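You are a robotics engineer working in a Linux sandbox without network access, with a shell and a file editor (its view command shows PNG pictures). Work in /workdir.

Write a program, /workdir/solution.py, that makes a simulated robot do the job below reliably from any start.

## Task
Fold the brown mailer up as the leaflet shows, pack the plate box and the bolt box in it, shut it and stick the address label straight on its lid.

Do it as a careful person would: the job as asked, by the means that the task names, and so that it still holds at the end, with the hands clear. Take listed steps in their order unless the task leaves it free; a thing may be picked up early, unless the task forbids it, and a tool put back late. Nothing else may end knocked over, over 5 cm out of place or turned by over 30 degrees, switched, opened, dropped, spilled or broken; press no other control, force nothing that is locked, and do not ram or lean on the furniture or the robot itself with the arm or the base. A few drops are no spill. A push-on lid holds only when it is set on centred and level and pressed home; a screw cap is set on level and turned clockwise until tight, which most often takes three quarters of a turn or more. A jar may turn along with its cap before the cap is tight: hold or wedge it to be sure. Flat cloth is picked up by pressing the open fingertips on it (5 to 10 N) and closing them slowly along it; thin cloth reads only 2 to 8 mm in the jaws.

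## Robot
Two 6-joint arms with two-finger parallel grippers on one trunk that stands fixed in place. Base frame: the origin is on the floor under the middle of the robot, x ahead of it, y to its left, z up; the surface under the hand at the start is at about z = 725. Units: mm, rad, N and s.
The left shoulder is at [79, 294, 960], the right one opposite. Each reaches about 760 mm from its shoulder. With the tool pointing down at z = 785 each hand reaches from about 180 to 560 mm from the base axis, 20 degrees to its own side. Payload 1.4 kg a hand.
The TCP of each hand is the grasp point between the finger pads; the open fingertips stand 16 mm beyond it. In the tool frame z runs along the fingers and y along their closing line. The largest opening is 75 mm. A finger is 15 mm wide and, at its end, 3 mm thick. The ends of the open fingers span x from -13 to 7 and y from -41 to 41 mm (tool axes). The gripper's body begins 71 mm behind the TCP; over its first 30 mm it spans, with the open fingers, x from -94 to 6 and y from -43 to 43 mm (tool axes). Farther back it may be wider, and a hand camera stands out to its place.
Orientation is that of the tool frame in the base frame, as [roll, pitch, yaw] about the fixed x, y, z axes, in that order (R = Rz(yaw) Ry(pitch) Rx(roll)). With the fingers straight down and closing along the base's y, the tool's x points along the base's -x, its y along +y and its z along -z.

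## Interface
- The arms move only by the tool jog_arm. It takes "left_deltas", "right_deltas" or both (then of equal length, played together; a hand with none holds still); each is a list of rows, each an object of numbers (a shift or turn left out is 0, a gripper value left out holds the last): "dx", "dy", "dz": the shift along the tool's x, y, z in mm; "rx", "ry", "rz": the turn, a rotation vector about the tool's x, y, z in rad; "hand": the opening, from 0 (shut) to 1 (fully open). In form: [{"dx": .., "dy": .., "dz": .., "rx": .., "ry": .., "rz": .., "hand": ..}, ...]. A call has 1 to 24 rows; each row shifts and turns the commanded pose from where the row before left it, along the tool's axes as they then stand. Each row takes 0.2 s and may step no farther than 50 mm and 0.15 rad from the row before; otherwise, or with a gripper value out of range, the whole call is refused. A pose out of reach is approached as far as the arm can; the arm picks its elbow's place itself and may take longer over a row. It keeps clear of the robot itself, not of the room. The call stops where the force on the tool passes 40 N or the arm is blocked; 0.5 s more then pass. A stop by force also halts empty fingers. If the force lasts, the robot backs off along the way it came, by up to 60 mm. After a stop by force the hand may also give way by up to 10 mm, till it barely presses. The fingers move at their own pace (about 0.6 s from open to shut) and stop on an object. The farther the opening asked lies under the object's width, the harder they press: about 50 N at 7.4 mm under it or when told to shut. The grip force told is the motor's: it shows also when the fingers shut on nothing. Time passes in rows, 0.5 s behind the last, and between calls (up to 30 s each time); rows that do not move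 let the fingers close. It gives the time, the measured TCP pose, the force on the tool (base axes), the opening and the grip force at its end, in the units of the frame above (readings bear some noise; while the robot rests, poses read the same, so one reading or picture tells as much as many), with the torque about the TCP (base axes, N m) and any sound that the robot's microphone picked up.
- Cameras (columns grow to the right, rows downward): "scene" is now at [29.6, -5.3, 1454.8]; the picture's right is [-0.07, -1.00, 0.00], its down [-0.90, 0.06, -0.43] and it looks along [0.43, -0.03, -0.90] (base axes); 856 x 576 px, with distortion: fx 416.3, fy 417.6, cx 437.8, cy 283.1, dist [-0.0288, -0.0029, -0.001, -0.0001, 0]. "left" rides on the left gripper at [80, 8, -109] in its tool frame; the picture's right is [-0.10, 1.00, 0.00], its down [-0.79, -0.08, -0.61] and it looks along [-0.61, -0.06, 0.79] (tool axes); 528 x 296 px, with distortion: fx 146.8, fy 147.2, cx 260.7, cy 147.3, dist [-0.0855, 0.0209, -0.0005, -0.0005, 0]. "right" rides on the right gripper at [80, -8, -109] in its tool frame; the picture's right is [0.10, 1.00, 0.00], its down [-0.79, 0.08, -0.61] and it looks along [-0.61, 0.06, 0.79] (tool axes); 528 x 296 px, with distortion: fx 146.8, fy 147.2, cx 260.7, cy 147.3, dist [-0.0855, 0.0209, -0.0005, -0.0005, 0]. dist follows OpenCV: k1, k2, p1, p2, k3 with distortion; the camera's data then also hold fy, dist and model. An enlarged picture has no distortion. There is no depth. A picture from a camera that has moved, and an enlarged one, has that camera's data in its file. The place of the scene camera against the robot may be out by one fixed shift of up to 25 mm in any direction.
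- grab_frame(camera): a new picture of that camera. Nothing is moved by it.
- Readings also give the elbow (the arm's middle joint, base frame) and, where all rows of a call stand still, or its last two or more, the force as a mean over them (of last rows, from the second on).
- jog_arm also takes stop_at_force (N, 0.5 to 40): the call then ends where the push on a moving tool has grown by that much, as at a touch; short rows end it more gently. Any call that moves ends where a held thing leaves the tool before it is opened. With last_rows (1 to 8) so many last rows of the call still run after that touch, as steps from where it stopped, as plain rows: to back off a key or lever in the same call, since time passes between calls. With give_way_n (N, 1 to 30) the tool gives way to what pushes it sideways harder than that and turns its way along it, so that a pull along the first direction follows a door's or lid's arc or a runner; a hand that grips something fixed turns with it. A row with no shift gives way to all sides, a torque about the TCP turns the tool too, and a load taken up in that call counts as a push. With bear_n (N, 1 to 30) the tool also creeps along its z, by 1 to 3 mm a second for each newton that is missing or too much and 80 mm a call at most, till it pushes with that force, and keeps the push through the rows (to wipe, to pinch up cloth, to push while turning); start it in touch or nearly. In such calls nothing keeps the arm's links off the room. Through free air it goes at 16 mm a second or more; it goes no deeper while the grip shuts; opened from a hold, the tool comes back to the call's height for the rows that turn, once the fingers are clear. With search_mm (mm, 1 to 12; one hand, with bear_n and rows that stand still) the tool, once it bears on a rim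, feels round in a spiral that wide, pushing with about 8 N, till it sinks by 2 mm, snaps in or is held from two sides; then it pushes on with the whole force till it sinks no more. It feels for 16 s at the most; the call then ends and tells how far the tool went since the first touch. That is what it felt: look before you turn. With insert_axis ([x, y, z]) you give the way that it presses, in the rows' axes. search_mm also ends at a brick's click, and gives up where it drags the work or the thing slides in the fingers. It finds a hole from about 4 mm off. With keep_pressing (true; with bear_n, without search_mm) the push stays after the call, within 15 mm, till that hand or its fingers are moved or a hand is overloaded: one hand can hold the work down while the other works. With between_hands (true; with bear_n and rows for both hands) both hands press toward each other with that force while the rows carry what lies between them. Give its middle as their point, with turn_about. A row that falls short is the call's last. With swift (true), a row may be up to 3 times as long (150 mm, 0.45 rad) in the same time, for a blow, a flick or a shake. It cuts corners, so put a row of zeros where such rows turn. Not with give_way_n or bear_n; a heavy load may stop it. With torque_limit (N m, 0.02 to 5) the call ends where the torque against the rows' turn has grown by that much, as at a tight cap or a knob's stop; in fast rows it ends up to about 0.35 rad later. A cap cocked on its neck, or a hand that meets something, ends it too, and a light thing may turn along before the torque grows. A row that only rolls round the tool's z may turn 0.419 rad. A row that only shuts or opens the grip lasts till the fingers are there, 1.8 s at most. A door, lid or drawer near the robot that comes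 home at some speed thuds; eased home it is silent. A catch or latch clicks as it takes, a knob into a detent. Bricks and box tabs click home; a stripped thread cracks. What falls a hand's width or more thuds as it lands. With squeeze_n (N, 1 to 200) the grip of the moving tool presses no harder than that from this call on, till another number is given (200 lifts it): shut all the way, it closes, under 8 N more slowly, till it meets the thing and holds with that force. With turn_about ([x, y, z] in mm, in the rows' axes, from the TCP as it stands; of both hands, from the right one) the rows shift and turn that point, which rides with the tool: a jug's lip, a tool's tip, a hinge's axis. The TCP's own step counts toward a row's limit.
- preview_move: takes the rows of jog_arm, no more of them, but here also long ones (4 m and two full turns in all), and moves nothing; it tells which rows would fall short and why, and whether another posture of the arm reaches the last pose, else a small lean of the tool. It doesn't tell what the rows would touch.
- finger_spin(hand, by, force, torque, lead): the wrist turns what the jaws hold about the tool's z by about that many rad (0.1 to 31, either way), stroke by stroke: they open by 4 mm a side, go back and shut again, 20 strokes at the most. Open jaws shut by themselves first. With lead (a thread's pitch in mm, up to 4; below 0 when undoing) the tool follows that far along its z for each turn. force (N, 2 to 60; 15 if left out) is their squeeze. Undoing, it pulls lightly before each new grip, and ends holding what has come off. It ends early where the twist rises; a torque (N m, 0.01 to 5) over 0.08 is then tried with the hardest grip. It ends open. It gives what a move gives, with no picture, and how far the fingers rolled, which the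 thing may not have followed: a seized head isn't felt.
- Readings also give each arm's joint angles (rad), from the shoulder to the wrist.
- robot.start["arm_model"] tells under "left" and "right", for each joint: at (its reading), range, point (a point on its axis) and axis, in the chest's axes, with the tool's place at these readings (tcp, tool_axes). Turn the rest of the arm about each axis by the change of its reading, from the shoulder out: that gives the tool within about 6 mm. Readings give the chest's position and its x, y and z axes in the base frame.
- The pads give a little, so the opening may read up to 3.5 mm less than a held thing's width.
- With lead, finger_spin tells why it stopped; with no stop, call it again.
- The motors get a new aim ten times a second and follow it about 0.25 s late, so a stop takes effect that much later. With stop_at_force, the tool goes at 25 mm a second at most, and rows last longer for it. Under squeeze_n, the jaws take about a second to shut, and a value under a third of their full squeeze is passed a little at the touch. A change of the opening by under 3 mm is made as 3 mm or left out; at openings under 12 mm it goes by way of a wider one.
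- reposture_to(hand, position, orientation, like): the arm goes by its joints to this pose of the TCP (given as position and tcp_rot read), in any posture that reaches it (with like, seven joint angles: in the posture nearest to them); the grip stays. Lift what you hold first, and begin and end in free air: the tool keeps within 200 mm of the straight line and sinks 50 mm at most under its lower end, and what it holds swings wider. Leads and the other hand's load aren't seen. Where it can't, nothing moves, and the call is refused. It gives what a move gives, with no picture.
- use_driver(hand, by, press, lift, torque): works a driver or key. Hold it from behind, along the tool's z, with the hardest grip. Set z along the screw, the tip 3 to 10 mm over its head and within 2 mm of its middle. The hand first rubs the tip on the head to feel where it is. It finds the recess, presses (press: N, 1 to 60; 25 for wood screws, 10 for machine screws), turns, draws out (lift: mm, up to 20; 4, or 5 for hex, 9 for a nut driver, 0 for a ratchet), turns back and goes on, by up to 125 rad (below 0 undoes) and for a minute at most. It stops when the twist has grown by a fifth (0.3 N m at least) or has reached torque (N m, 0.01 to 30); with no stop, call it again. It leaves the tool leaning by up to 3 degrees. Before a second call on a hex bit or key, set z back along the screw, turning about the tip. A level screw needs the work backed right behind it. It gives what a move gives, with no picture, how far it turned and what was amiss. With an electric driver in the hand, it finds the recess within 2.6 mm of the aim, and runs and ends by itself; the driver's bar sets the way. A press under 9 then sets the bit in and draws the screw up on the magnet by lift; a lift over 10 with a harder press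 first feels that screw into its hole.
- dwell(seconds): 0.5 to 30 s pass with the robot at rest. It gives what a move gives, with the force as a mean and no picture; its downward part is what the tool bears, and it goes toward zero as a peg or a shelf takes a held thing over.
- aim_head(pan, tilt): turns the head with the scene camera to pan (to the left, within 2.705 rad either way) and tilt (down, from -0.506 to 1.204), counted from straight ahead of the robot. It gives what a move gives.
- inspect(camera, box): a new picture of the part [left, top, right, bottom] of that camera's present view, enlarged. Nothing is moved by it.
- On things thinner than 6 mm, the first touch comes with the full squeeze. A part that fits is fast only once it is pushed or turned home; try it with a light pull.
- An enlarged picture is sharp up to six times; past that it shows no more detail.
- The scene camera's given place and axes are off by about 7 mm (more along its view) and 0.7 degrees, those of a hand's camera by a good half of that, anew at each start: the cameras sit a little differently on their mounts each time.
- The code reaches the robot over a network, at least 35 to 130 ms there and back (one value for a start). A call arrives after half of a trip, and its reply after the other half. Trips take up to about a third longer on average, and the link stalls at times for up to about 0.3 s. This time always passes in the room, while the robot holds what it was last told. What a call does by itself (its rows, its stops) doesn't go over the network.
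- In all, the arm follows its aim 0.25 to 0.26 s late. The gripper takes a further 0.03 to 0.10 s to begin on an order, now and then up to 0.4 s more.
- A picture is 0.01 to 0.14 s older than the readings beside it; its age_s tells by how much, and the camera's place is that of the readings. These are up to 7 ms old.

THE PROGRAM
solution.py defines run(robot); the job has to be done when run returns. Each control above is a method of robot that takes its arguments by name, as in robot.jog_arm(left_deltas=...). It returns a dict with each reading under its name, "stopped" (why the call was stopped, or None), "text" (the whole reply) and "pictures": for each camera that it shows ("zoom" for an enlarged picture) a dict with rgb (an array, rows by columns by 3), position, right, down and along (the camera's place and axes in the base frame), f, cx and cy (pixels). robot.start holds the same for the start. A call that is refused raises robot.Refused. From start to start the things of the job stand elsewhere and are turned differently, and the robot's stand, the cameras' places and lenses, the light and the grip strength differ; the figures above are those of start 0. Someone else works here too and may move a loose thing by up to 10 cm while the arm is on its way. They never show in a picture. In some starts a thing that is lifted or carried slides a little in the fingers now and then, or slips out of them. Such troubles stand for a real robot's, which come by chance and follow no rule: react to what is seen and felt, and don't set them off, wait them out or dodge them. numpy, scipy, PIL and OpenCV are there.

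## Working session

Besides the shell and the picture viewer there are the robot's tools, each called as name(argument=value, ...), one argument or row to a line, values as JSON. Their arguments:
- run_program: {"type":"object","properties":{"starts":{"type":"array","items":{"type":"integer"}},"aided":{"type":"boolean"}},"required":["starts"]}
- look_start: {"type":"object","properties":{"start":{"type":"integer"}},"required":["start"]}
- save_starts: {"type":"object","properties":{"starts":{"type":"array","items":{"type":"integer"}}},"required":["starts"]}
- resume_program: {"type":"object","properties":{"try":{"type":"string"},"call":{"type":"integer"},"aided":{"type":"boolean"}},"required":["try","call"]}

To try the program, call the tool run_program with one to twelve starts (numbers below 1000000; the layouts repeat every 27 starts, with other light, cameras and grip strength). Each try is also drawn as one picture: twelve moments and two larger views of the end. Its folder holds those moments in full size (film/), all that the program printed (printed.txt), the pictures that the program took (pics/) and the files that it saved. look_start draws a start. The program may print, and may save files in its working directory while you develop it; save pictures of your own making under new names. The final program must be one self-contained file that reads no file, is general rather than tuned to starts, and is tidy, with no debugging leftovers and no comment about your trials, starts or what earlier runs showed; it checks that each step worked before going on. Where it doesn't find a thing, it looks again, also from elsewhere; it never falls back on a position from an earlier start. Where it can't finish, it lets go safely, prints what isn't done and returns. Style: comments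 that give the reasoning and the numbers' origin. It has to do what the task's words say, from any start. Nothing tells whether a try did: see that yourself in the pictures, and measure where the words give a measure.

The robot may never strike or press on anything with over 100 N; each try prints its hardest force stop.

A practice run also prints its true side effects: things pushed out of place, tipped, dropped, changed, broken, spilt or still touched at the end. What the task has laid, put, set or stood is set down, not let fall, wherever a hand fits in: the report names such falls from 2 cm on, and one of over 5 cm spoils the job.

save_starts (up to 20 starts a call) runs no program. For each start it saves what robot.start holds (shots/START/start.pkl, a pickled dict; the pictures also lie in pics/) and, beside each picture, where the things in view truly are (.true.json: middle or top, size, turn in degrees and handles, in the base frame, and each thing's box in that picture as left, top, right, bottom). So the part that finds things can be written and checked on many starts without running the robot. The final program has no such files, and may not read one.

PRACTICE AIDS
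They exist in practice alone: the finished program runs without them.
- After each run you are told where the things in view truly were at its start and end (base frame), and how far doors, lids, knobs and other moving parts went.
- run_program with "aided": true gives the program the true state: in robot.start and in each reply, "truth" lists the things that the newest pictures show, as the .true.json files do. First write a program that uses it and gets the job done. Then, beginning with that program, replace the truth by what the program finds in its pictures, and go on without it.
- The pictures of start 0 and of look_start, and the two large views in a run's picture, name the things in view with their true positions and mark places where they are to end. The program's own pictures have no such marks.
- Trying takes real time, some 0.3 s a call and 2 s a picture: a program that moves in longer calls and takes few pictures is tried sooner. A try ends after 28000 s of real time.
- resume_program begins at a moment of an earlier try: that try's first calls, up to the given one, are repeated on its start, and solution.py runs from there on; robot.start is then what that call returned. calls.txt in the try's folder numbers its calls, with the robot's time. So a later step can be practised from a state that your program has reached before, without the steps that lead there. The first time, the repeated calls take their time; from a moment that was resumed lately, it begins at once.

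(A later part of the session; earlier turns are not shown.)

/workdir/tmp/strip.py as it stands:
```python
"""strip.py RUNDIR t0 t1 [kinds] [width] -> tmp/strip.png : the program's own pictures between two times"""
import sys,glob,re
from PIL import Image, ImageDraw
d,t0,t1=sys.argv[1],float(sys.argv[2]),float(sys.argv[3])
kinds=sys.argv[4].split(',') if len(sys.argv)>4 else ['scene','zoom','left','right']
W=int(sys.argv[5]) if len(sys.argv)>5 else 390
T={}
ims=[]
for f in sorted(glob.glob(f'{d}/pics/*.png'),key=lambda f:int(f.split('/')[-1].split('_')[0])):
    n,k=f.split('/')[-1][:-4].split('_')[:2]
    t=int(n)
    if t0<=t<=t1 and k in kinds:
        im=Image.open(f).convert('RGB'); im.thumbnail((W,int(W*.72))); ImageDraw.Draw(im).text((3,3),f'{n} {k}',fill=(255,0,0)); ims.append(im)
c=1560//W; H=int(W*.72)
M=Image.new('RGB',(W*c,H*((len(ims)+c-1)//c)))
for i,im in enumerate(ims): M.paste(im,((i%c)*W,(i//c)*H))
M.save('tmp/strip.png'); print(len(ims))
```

View /workdir/tmp/strip.png

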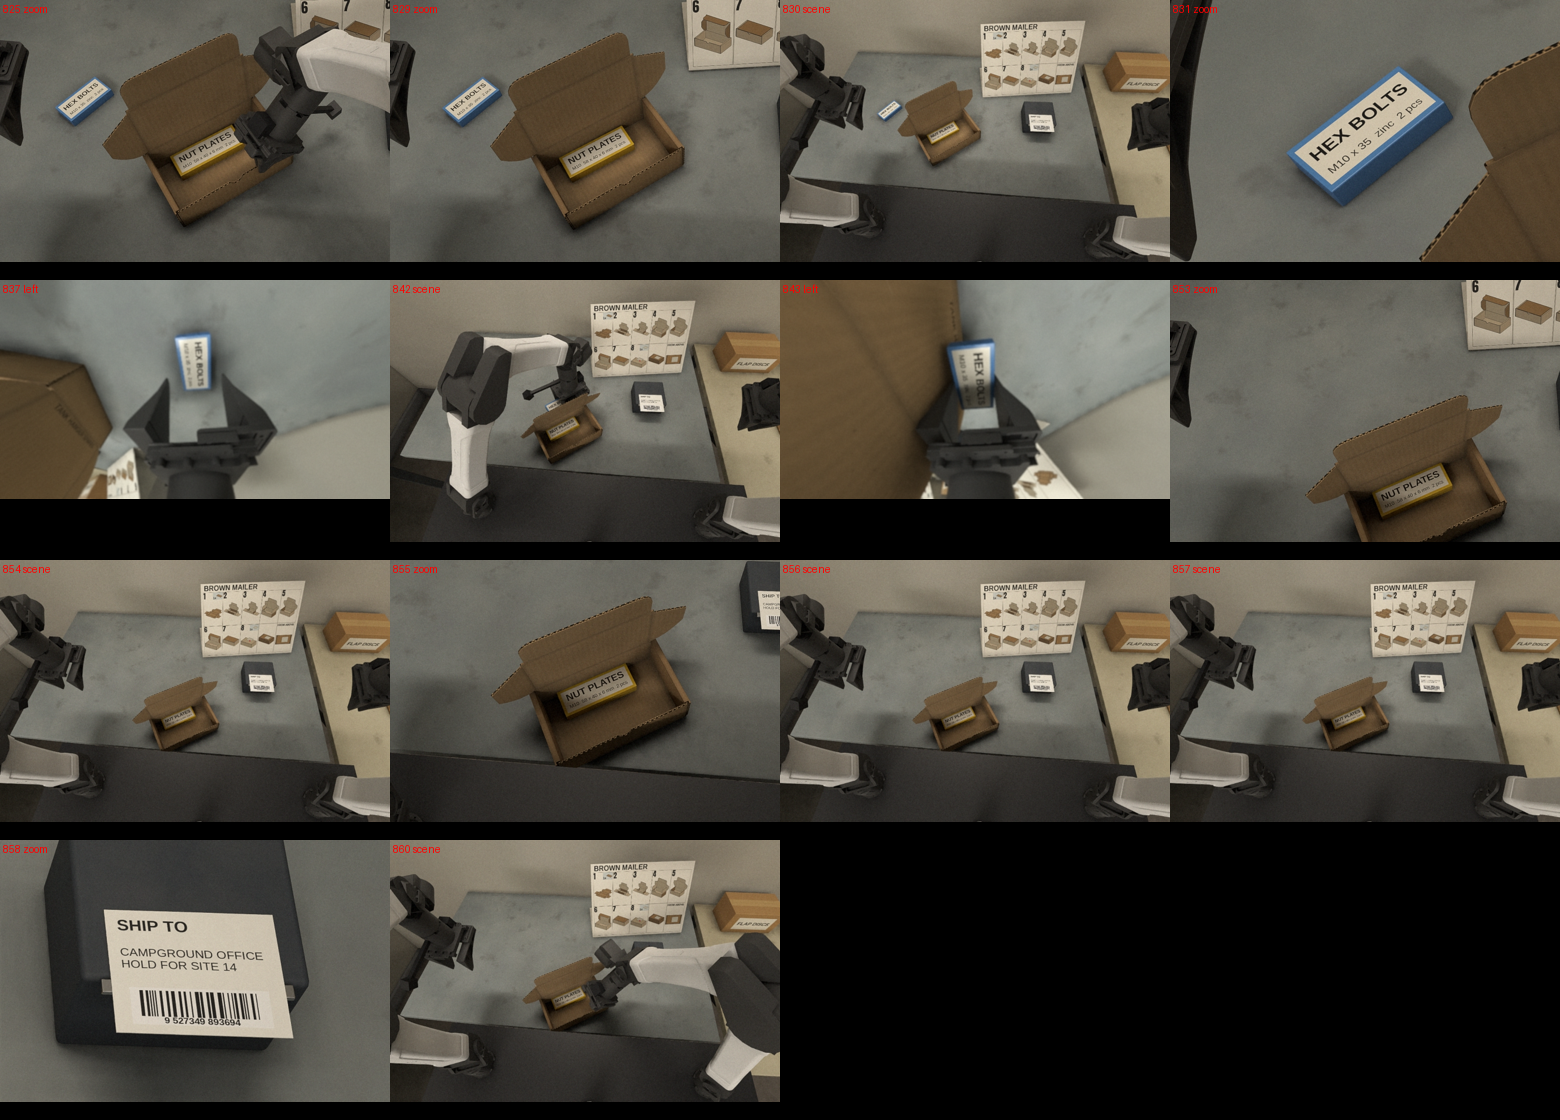

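```bash
cd /workdir; python3 tmp/strip.py runs/141_start186 430 800 zoom 312; cat build.sh; cat whole.py | head -60; cat S; ls *.py *.sh
```

```text
28
#!/bin/bash
# ./build.sh exp.py : core + dev layer + experiment -> solution.py
cd /workdir; cat src/[a-y]_*.py > core.py
if [ -n "$1" ]; then cat core.py devlayer.py $1 > solution.py; else cat core.py src/z_*.py > solution.py; fi
@guarded
def run(robot):
    job = begin(robot); TRACE[0] = 0; WATCH[:] = ['plate box', 'bolt box', 'address label']
    for step in (job.get_ready, job.fold_walls, lambda: job.fold_side('left'), lambda: job.fold_side('right'), job.pack_boxes, job.shut, job.label):
        job.persist(step)
    job.finish()
    job.snap('done')
#!/usr/bin/env python3
# ./S 107 : short summary of all runs with that number
import sys,glob,re
for d in sorted(glob.glob(f'/workdir/runs/{sys.argv[1]}_*'),key=lambda d:int(d.split('start')[-1])):
    try: L=open(d+'/log.txt').read().split('\n')
    except Exception: print(d,'no log'); continue
    out=[]; step=''
    for l in L:
        l=re.sub(r' +',' ',l.replace('. ',' ').replace('.]',']')).strip()
        if l.startswith('=='):
            step=' '.join(l.split()[1:6])
            if 'RETRY' in l: out.append('R:'+l[3:-6])
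        elif 'BLOCKED' in l: out.append(f'B@{step.split(" ")[0]}:'+l.split(': ',1)[-1][:60] if ': ' in l else l)
        elif l.startswith(('CRASH','END')): out.append(l[:150])
        elif l.startswith('SNAP') and ('done' in l or 'crash' in l): out.append(re.sub(r'[LR](be|fe|inner|outer|top)=(8[4-9]|9[0-6]) ','',l)[:260])
        elif re.search('thud|crack|fell',l): out.append(l[:80])
    print(d.split('/')[-1],'|',' ; '.join(out))
build.sh
core.py
dev.py
devlayer.py
dry.py
dryall.sh
drysum.py
exp.py
final.out.py
final.py
final_subs.py
last.sh
lay.py
maps.py
prysum.py
solution.py
sub.py
t1.py
t10.py
t11.py
t12.py
t13.py
t14.py
t15.py
t16.py
t17.py
t18.py
t19.py
t2.py
t20.py
t21.py
t22.py
t23.py
t24.py
t3.py
t4.py
t5.py
t6.py
t7.py
t8.py
t9.py
vis.py
whole.py
wholex.py
why.py
```

View /workdir/tmp/strip.png

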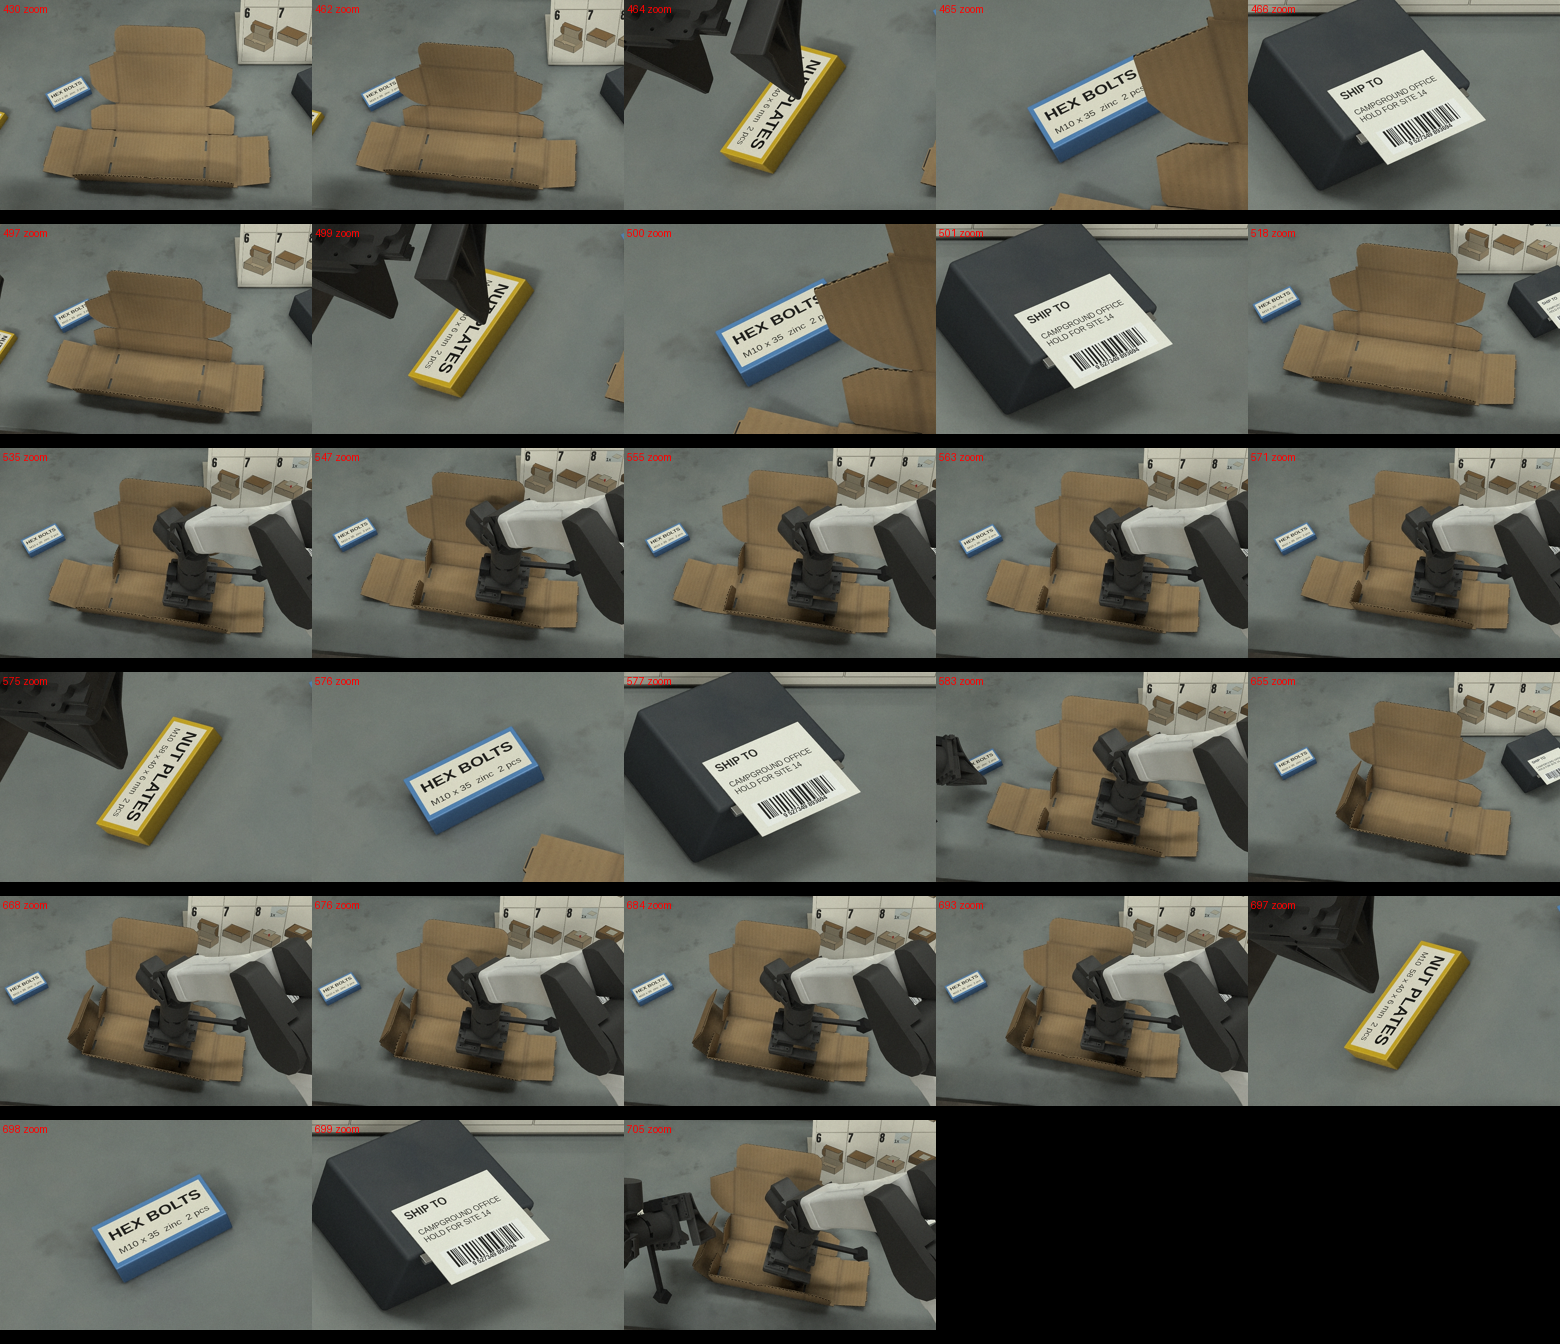

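```bash
cd /workdir; cat devlayer.py; cat wholex.py; sed -n 140,150p src/g_moves.py; sed -n 225,250p src/g_moves.py
```

```text
# ================= development layer =================
import os, sys, json, pickle, time
sys.path.insert(0, '/workdir')
import dev
from dev import log
np.set_printoptions(precision=0, suppress=True, linewidth=200)
Job.dry = 'DRY' in os.environ
TRUTH = {}
SHORT = {'front wall': 'front', 'back wall': 'back', 'outer wall': 'outer', 'wall top': 'top', 'inner wall': 'inner', 'lid wing': 'wing', 'tuck flap': 'tuck'}
def pname(n):
    n = n.replace('brown mailer ', '')
    for a, b in SHORT.items(): n = n.replace(a, b)
    return n
def sname(n): return pname(n).replace('left ', 'L').replace('right ', 'R').replace('front ear', 'fe').replace('back ear', 'be')
class Counted:
    def __init__(s, robot): s._r = robot; s.n = 0; s.start = robot.start; s.Refused = robot.Refused; s.take(robot.start)
    def take(s, r):
        for t in r.get('truth') or []: TRUTH[t['name']] = t
        if r.get('truth'): LAST[0] = r['truth']
        if 'zoom' in (r.get('pictures') or {}): PICS[0] = r['pictures']['zoom']
    def __getattr__(s, k):
        f = getattr(s._r, k)
        def g(*a, **kw):
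            r = f(*a, **kw); s.n += 1; s.take(r); return r
        return g
VERB = [0]; SEEN = {}
def vlog(*a):
    with open('verbose.txt', 'a') as f: print(re.sub(r' +', ' ', ' '.join(map(str, a)).replace('. ', ' ').replace('.]', ']').replace('[ ', '[')), file=f)
def log(*a): dev.log(*a); vlog(*a)
def moved():
    out = [f"{sname(n)}={t['now']:.0f}" for n, t in sorted(TRUTH.items()) if 'now' in t and abs(t['now'] - SEEN.get(n, 0)) > 1.5 and not SEEN.update({n: t['now']})]
    t = TRUTH.get('brown mailer')
    if t:
        v = np.r_[t['centre'], 2 * t['yaw']]
        if np.abs(v - SEEN.get('m', 0)).max() > 2.5: SEEN['m'] = v; out.append(f"M{np.array(t['centre'])}{t['yaw']:.0f}")
    return '| ' + ' '.join(out) if out else ''
_jog = Rig.call
def jog(s, control, **kw):
    _jog(s, control, **kw); r = s.reading
    if control != 'jog_arm' and 'click' not in r['text']: return
    extra = [l for l in r['text'].split('\n') if l and not l.startswith(('left_', 'right_', 'chest', 'time', 'head', 'left joints', 'right joints'))]
    extra = [e for e in extra if not e.startswith('stops so far')]
    if extra: log(f"{r['time_s']:.0f}s", *[e[:200] for e in extra])
    if r.get('stopped') and 'held thing' not in r['stopped']:
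        vlog('   STOP', *[f"{h[0]} F{s.force(h)} T{np.array(r[h + '_wrist_torque']) * 10} q{np.degrees(r[h + '_joint angles'])} m{s.margin(h, *s.pose(h)):.2f}" for h in HANDS], str({k: v for k, v in kw.items() if 'deltas' not in k}))
Rig.call = jog
_go = Rig.go
def go(s, paths, **kw):
    ln = sys._getframe(1); ln = ln.f_back if ln.f_code.co_name in ('play', 'touch', 'press') else ln
    where = f"{ln.f_code.co_name}:{ln.f_lineno}"
    if Job.dry:
        for h, path in paths.items():
            path = path if isinstance(path, list) else [path]
            m = s.margin(h, *stack(path)).min()
            cm = [s.arms[h].command(a) for a in path]
            mc = s.margin(h, np.array([c[0] for c in cm]), np.array([c[1] for c in cm])).min()
            g = min(gap(arm_balls(s.arms[h], *c, a.opening or 0), arm_balls(s.arms[OTHER[h]], *s.commanded[OTHER[h]], s.opening(OTHER[h]))) for a, c in zip(path, cm)) if h == list(paths)[0] else 99
            if min(m, mc) < 0.08 or g < 15: log('WARN', where, h, f'margin {m:.2f} cmd {mc:.2f} gap {g:.0f}')
    if Job.dry and JOB.mailer is not None and ln.f_code.co_name != 'travel':
        for h, path in paths.items():
            if h == JOB.holding: continue
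            path = path if isinstance(path, list) else [path]
            for a in path:
                c, r = s.balls(h, a, a.opening if a.opening is not None else s.opening(h)); far = np.linalg.norm(c - a.point, axis=1) > 50
                for n, cloud in JOB.things.items():
                    d = (cKDTree(cloud).query(c)[0] - r).min()
                    if d < 10: log('NEAR', where, h, n, f'{d:.0f}', JOB.mailer.local(a.point))
                for n in PANELS:
                    d = (cKDTree(JOB.mailer(card_points(JOB.angles, [n]))).query(c[far])[0] - r[far]).min()
                    if d < 6: log('NEAR', where, h, n, f'{d:.0f}', JOB.mailer.local(a.point))
    _go(s, paths, **kw)
    if not Job.dry and JOB.mailer is not None:
        vlog(f"{s.reading['time_s']:.0f}s {where}", *[f"{h[0]} e{JOB.mailer.R.T @ (s.tip(h, s.aims[h].at) - s.aims[h].point)} F{JOB.mailer.R.T @ s.force(h)} w{s.opening(h):.0f}/{s.reading[h + '_gripper_force']:.0f}" + (f" lag{s.commanded[h][0] - s.read(h)[0]}{np.degrees(rotvec(s.commanded[h][1] @ s.read(h)[1].T))} q{np.degrees(s.reading[h + '_joint angles'])}" if VERB[0] > 1 else '') for h in HANDS if h in paths or h == JOB.holding], moved())
Rig.go = go
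def note(s, *t): log('  ', *t)
Job.note = note
STRIP = []; DEC = [0]; ONLY = ['']
def addstrip(rgb, tag):
    im = cv2.resize(np.ascontiguousarray(rgb[:, :, ::-1]), (480, 323), interpolation=cv2.INTER_AREA)
    im = (255 * (im / 255.) ** 0.7).astype('uint8'); cv2.putText(im, f'{len(STRIP)} {tag}', (5, 22), 0, 0.7, (0, 255, 255), 2); STRIP.append(im)
    k = (len(STRIP) - 1) // 12 * 12; L = STRIP[k:]; L = L + [im * 0] * (-len(L) % 4)
    cv2.imwrite(f'strip{k // 12}.jpg', np.vstack([np.hstack(L[i:i + 4]) for i in range(0, len(L), 4)]))
def snap(s, tag='', at=(0, 0, 50), half=120, cam='scene', box=None):
    if s.dry: return
    if cam == 'scene':
        if not hasattr(s, '_scene'): s._scene = s.robot.grab_frame(camera='scene')['pictures']['scene']
        u, v = dev.project(s._scene, s.mailer(*at))[0]; hv = half * 576 / 856
        u = np.clip(u, half, 856 - half); v = np.clip(v, hv, 575 - hv); box = [u - half, v - hv, u + half, v + hv]
    r = s.robot.inspect(camera=cam, box=[int(b) for b in box]) if box is not None else s.robot.grab_frame(camera=cam)
    addstrip(r['pictures']['zoom' if box is not None else cam]['rgb'], tag); tr = r.get('truth') or []
    log(f"SNAP {len(STRIP) - 1} {s.rig.reading['time_s']:.0f}s {tag}:", *sorted(f"{sname(t['name'])}={t['now']:.{DEC[0]}f}" for t in tr if 'now' in t and abs(t['now']) > 1.5 and re.search(ONLY[0], t['name'])),
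        *[f"| {t['centre']} yaw {t['yaw']:.0f} tilt {t['tilt']}" for t in tr if t['name'] == 'brown mailer'],
        *[f"| {t['name'][:5]} {Frame(TRUTH['brown mailer']['centre'], TRUTH['brown mailer']['yaw']).local(t['centre'])} {wrap(2 * (t['yaw'] - TRUTH['brown mailer']['yaw'])) / 2:.1f} t{t.get('tilt')}" for t in tr if t['name'] in WATCH])
WATCH = []
Job.snap = snap
def block(centre, yaw, size):
    g = np.meshgrid(*[np.linspace(-a / 2, a / 2, int(a / 12) + 2) for a in size])
    return Frame(centre, yaw)(np.stack(g, -1).reshape(-1, 3))
def true_look(s, fresh=True):
    if s.dry and s.mailer is not None: return
    if fresh and not s.dry: s.robot.grab_frame(camera='scene')
    t = TRUTH['brown mailer']; s.mailer = Frame([*t['centre'][:2], 725.], t['yaw'])
    for k in ('plate box', 'bolt box'):
        if k in TRUTH: t = TRUTH[k]; s.things[k] = block(t['centre'], t['yaw'], t['size'])
    if 'address label' in TRUTH and 'feeder' not in s.things:
        t = TRUTH['address label']; f = Frame([*t['centre'][:2], 762], t['yaw'])
        s.things['feeder'] = np.vstack([block(f(0, 46, 0), f.yaw, (120, 118, 75)), block(f(0, 0, 38), f.yaw, (90, 75, 1))])
    for n, t in TRUTH.items():
        if 'now' in t: s.angles[pname(n)] = t['now']
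def shift(job, hand, spot, goal, n=8):
    a = job.mailer
    job.slide(hand, spot, [Frame(a.origin + (goal.origin - a.origin) * t, a.yaw + wrap(goal.yaw - a.yaw) * t) for t in np.linspace(0, 1, n)[1:]])
def begin(robot, state=None):
    global JOB
    robot = Counted(robot); robot.start = dict(robot.start)
    if 'arm_model' not in robot.start: robot.start['arm_model'] = pickle.load(open('/workdir/shots/0/start.pkl', 'rb'))['arm_model']
    if 'scene' not in robot.start.get('pictures', {}) or 'left' not in robot.start['pictures']: robot.start['pictures'] = pickle.load(open('/workdir/shots/0/start.pkl', 'rb'))['pictures']
    JOB = job = Job(robot); job.base_calls = 0; job.gauge = None
    if state:
        d = pickle.load(open(state, 'rb'))
        job.rig.commanded = d['cmd']; job.rig.aims = {h: Aim(*a) for h, a in d['aims'].items()}; job.mailer = Frame(*d['mailer']); job.angles = d['angles']; job.things = d['things']; job.blocks = {k: Block(*v) for k, v in d.get('blocks', {}).items()}; job.base_calls = d['n']; job.holding = d.get('holding'); job.edge = d.get('edge', 0); job.packed = d.get('packed', set()); job.tried = d.get("tried", []); job.locked = d.get('locked', {h for h in HANDS if job.bent(f'{h} outer', f'{h} top', f'{h} inner') > 250})
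        for h, e in d.get('errors', {}).items(): job.rig.arms[h].errors = e
        job.scene_error = d.get('scene_error', job.scene_error); job.scene = d.get('scene', job.scene); job.rig.mounts = d.get('mounts', job.rig.mounts); job.gauge = d.get('gauge')
        for k, v in d['truth'].items(): TRUTH.setdefault(k, v)
        if Job.dry: robot._r.set(d['cmd'], d['open'])
    return job
def mark(job, name, quiet=False):
    n = job.base_calls + job.robot.n
    pickle.dump(dict(cmd=job.rig.commanded, aims={h: (a.point, a.R, a.opening, a.force, a.at) for h, a in job.rig.aims.items()}, mailer=(job.mailer.origin, job.mailer.yaw),
                     angles=job.angles, things=job.things, blocks={k: (b.centre, b.R, b.size) for k, b in job.blocks.items()}, n=n, holding=job.holding, edge=job.edge, packed=job.packed, tried=job.tried, locked=job.locked, errors={h: job.rig.arms[h].errors for h in HANDS}, scene_error=job.scene_error, scene=job.scene, mounts=job.rig.mounts, gauge=job.gauge, truth=TRUTH, open={h: job.rig.opening(h) for h in HANDS}), open(f'{name}_{n}.pkl', 'wb'))
    open('marks.txt', 'a').write(f'{name} {n}\n')
def overlay(job, view, card, tag=''):
    im = np.ascontiguousarray(view.rgb.astype('uint8')); k = 960 / im.shape[1]; im = cv2.resize(im, None, fx=k, fy=k, interpolation=cv2.INTER_CUBIC)
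    keep, points, pixels, normals, on = card.rim(view)
    for p, o in zip(pixels, on): cv2.circle(im, tuple(np.round(((p + .5) * k - .5) * 8).astype(int)), 12, (0, 0, 255) if o else (255, 0, 0), -1, cv2.LINE_AA, 3)
    addstrip(im, tag)
LOOKS = [0]
def shown(job, view, card, doubts):
    T = {pname(t['name']): t['now'] for t in LAST[0] if 'now' in t}
    if SHOW[0] > 1 or (SHOW[0] and doubts): overlay(job, view, card, job.what)
    log('      true/seen', *[f"{sname(n)}={T[n]:.0f}/{card.angles[n]:.0f}{'!' if abs(T[n] - card.angles[n]) > 9 else ''}" for n in sorted(T) if abs(T[n] - job.told.get(n, 0)) > 2.5 or abs(T[n] - card.angles[n]) > 9],
        *[f"| err {card.frame.origin[:2] - t['centre'][:2]} {wrap(card.frame.yaw - t['yaw']):.1f}" for t in LAST[0] if t['name'] == 'brown mailer'])
    job.told = {**job.told, **T}; LOOKS[0] += 1
    pickle.dump(dict(png=cv2.imencode('.png', PICS[0]['rgb'])[1], pic={k: v for k, v in PICS[0].items() if k != 'rgb'}, balls=view.balls, error=job.scene_error, mailer=(job.mailer.origin, job.mailer.yaw),
                     prior=job.angles, doubts=doubts, truth=T, what=job.what, place=[(t['centre'], t['yaw']) for t in LAST[0] if t['name'] == 'brown mailer']), open(f'look{LOOKS[0]:02d}.pkl', 'wb'))
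Job.told = {}; Job.what = ''; PICS = [None]
def begun(job, what, count):
    job.what = re.sub('^the | is not| does not', '', what)[:22]
    log(f"== {job.rig.reading['time_s']:.0f}s {job.what}{' RETRY' * bool(count)}")
    if not count and not job.dry: mark(job, re.sub(' ', '_', job.what), quiet=True)
Job.begun = begun
SHOW = [1]; LAST = [[]]
Job.shown = shown
_look = Job.look
Job.look = lambda s, *a, **k: 1.0 if s.dry else _look(s, *a, **k)
def true_things(job):
    m, a = job.mailer, dict(job.angles); job.mailer = None; true_look(job, False)
    if m is not None: job.mailer, job.angles = m, a
def tr(job, tag, hand='left', cam=True):
    r = job.rig.reading
    tag = f"{tag} w{r[hand + '_gripper_width']:.0f} F{job.mailer.R.T @ job.rig.force(hand)}"
    if cam: job.snap(tag, cam=hand, box=[170, 90, 360, 218])
    else: job.snap(tag)

TRACE = [1]
Job.trace = lambda job, tag, hand: tr(job, tag, hand, TRACE[0] == 2) if TRACE[0] else None
if Job.dry:
    _pose = Rig.pose
    Rig.pose = lambda s, h: (s.aims[h].tcp, s.aims[h].R) if hasattr(s, 'aims') else _pose(s, h)
def home(job): job.park()
def guarded(f):
    def run(robot):
        if Job.dry: return f(robot)
        t0 = time.time()
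        try: f(robot)
        except Exception as e:
            import traceback
            log('CRASH', repr(e)[:200], *[f'{t.name}:{t.lineno}' for t in traceback.extract_tb(e.__traceback__)][1:])
            try: JOB.snap('crash')
            except Exception: pass
        log(f'END real {time.time() - t0:.0f}s cpu {time.process_time():.0f}s sim {JOB.rig.reading["time_s"]:.0f}s calls {JOB.robot.n}')
    return run

def seen_block(job, view, block):
    if not SHOW[0] or job.dry: return
    im = np.ascontiguousarray(view.rgb.astype('uint8')); k = 960 / im.shape[1]; im = cv2.resize(im, None, fx=k, fy=k, interpolation=cv2.INTER_CUBIC)
    for p in block.rim(view)[1]: cv2.circle(im, tuple(np.round(((p + .5) * k - .5) * 8).astype(int)), 12, (255, 0, 0), -1, cv2.LINE_AA, 3)
    addstrip(im, 'block')
Job.seen_block = seen_block
if Job.dry:
    fit_block = lambda view, name, block, *a: (block, 1.0, 1.0)
    def dry_sight(job, names, camera='scene'):
        for n in names:
            t = TRUTH['address label' if n == 'label' else n]
            if n not in job.blocks: job.remember(n, Block(t['centre'], yawed(t['yaw']), SIZES[n]))
            if n == 'label' and n not in job.things: job.remember(n, Block(job.mailer(LABEL_SPOT), job.mailer.R, SIZES[n]))
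        return []
    Job.sight = dry_sight
    def dry_find(job):
        t = TRUTH['brown mailer']; job.mailer = Frame([*t['centre'][:2], 725.], t['yaw'])
    Job.find_mailer = dry_find
    Job.calibrate = lambda job: True
    _edge = locate_edge
    def locate_leaflet(view, z):
        e = _edge(view, z); f = TRUTH['address label']['centre']; y1 = np.clip(f[1] + 250, -150, 50)
        P = np.array([(e + 440, y, z + h) for y in np.arange(y1 - 420, y1, 10) for h in (0, 40, 80)] + [(x, y1, z + h) for x in np.arange(e + 440, 900, 10) for h in (0, 40, 80)])
        return P[cKDTree(JOB.mailer(card_points({}))).query(P)[0] > 25]

def truepose(job, hand):
    view = job.view(hand); eye, R0 = view.eye.copy(), view.R.copy()
    card, found, cov = fit_card([view], Card(job.mailer, job.angles), {"camera": (8, 3)}, (25, 16, 12, 8, 5, 4, 3, 3))
    Q = view.R @ R0.T; p, R = job.rig.pose(hand)
    return view.eye + Q @ (p - eye), Q @ R, share(found), view, card
_ff = FrontFold.__init__; OVER = [None]
def ff(s, hand, first=0, over=142):
    part = first < 30 and OVER[0]
    _ff(s, hand, first, OVER[0] if part else over)
    if part: s.out = [s.arc[-1].moved(0), s.arc[8].moved(0), s.arc[3].moved(0), s.arc[3].moved(vec(0, -25, 15)), s.arc[3].moved(vec(0, -25, 70))]
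FrontFold.__init__ = ff
@guarded
def run(robot):
    job = begin(robot); TRACE[0] = 0; WATCH[:] = ['plate box', 'bolt box', 'address label']
    OVER[0] = (66, 80, 95, 110)[int(abs(robot.start['right_position'][0] + robot.start['left_position'][1]) * 10) % 4]; log('OVER', OVER[0])
    for step in (job.get_ready, job.fold_walls, lambda: job.fold_side('left'), lambda: job.fold_side('right'), job.pack_boxes, job.shut, job.label):
        job.persist(step)
    job.finish()
    job.snap('done')
        return self.finger(point, attack, opening, force * normal, lean)

    def closing(self, over):
        """The outer fingertip on the outer wall, with the inner one where it bends the inner wall to `over`."""
        attack, point = np.interp(over, (90, 135, 160), (66, 84, 90)), self.on_wall(88, over, np.interp(over, (85, 140), (51, 43)))[0]
        opening = ((self.root.at(88, 42, CARD / 2) - point) @ self.root.flat) / sin(attack) - 1
        inner = self.finger(point, attack, opening, lean=48)
        at = fingertip(inner.R, self.root.flat, opening)
        return Aim(inner.tcp + inner.R @ at, inner.R, opening, np.interp(over, (110, 170), (-4, 0)) * UP, at)


        return Aim(point, R, opening, force * unit(hinge.at(0, -118) - point), fingertip(R, hinge.raised, opening))

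    def carrying(self, lid):
        # Bearing down shuts the lid, which takes 3.6 N there, and keeps the box from sliding.
        down = np.interp(lid, (20, 60), (6.5, 4.2))
        return self.bending(lid, self.BENT, 0, 0).moved(0, force=-down * UP - max(3.6 - down * sin(lid), 0) / cos(lid) * AWAY)

    def pressing(self, lid, aslant, opening, force=5.5):
        hinge = self.fold(lid)
        R = hinge.astride(-aslant, self.SIDEWAYS, 45)
        return Aim(hinge.at(0, -self.RADIUS, CARD / 2), R, opening, -force * UP, fingertip(R, -hinge.normal(-aslant), opening))


def box_grip(name, lean, end, along):
    """A grip across the box, in its own axes, with the fingertips 5 mm above its underside."""
    R = yawed(end) @ axes(vec(sin(lean), 0, -cos(lean)), vec(1, 0, 0))
    return Aim((along, 0, 5 - SIZES[name][2] / 2), R, SIZES[name][1] + 22, at=fingertip(R, UP) * (1, 0, 1))


def lowering(name):
    """The box's places on its way into the mailer. The fingers are too thick to stand between a box and a
    wall, so the first box goes to the back wall tilted."""
    x, tilt, ys = {"plate box": (-12, 22, (0, 8, 16, 31, 31)), "bolt box": (15, 0, (-14, -22, -23, -18, -18))}[name]
    floor = CARD + SIZES[name][1] / 2 * sin(tilt) + SIZES[name][2] / 2 * cos(tilt)
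    return [Block((x, y, floor + up), turn(vec(np.radians(tilt), 0, 0)), SIZES[name]) for y, up in zip(ys, (80, 40, 20, 3, -1.5))]
```

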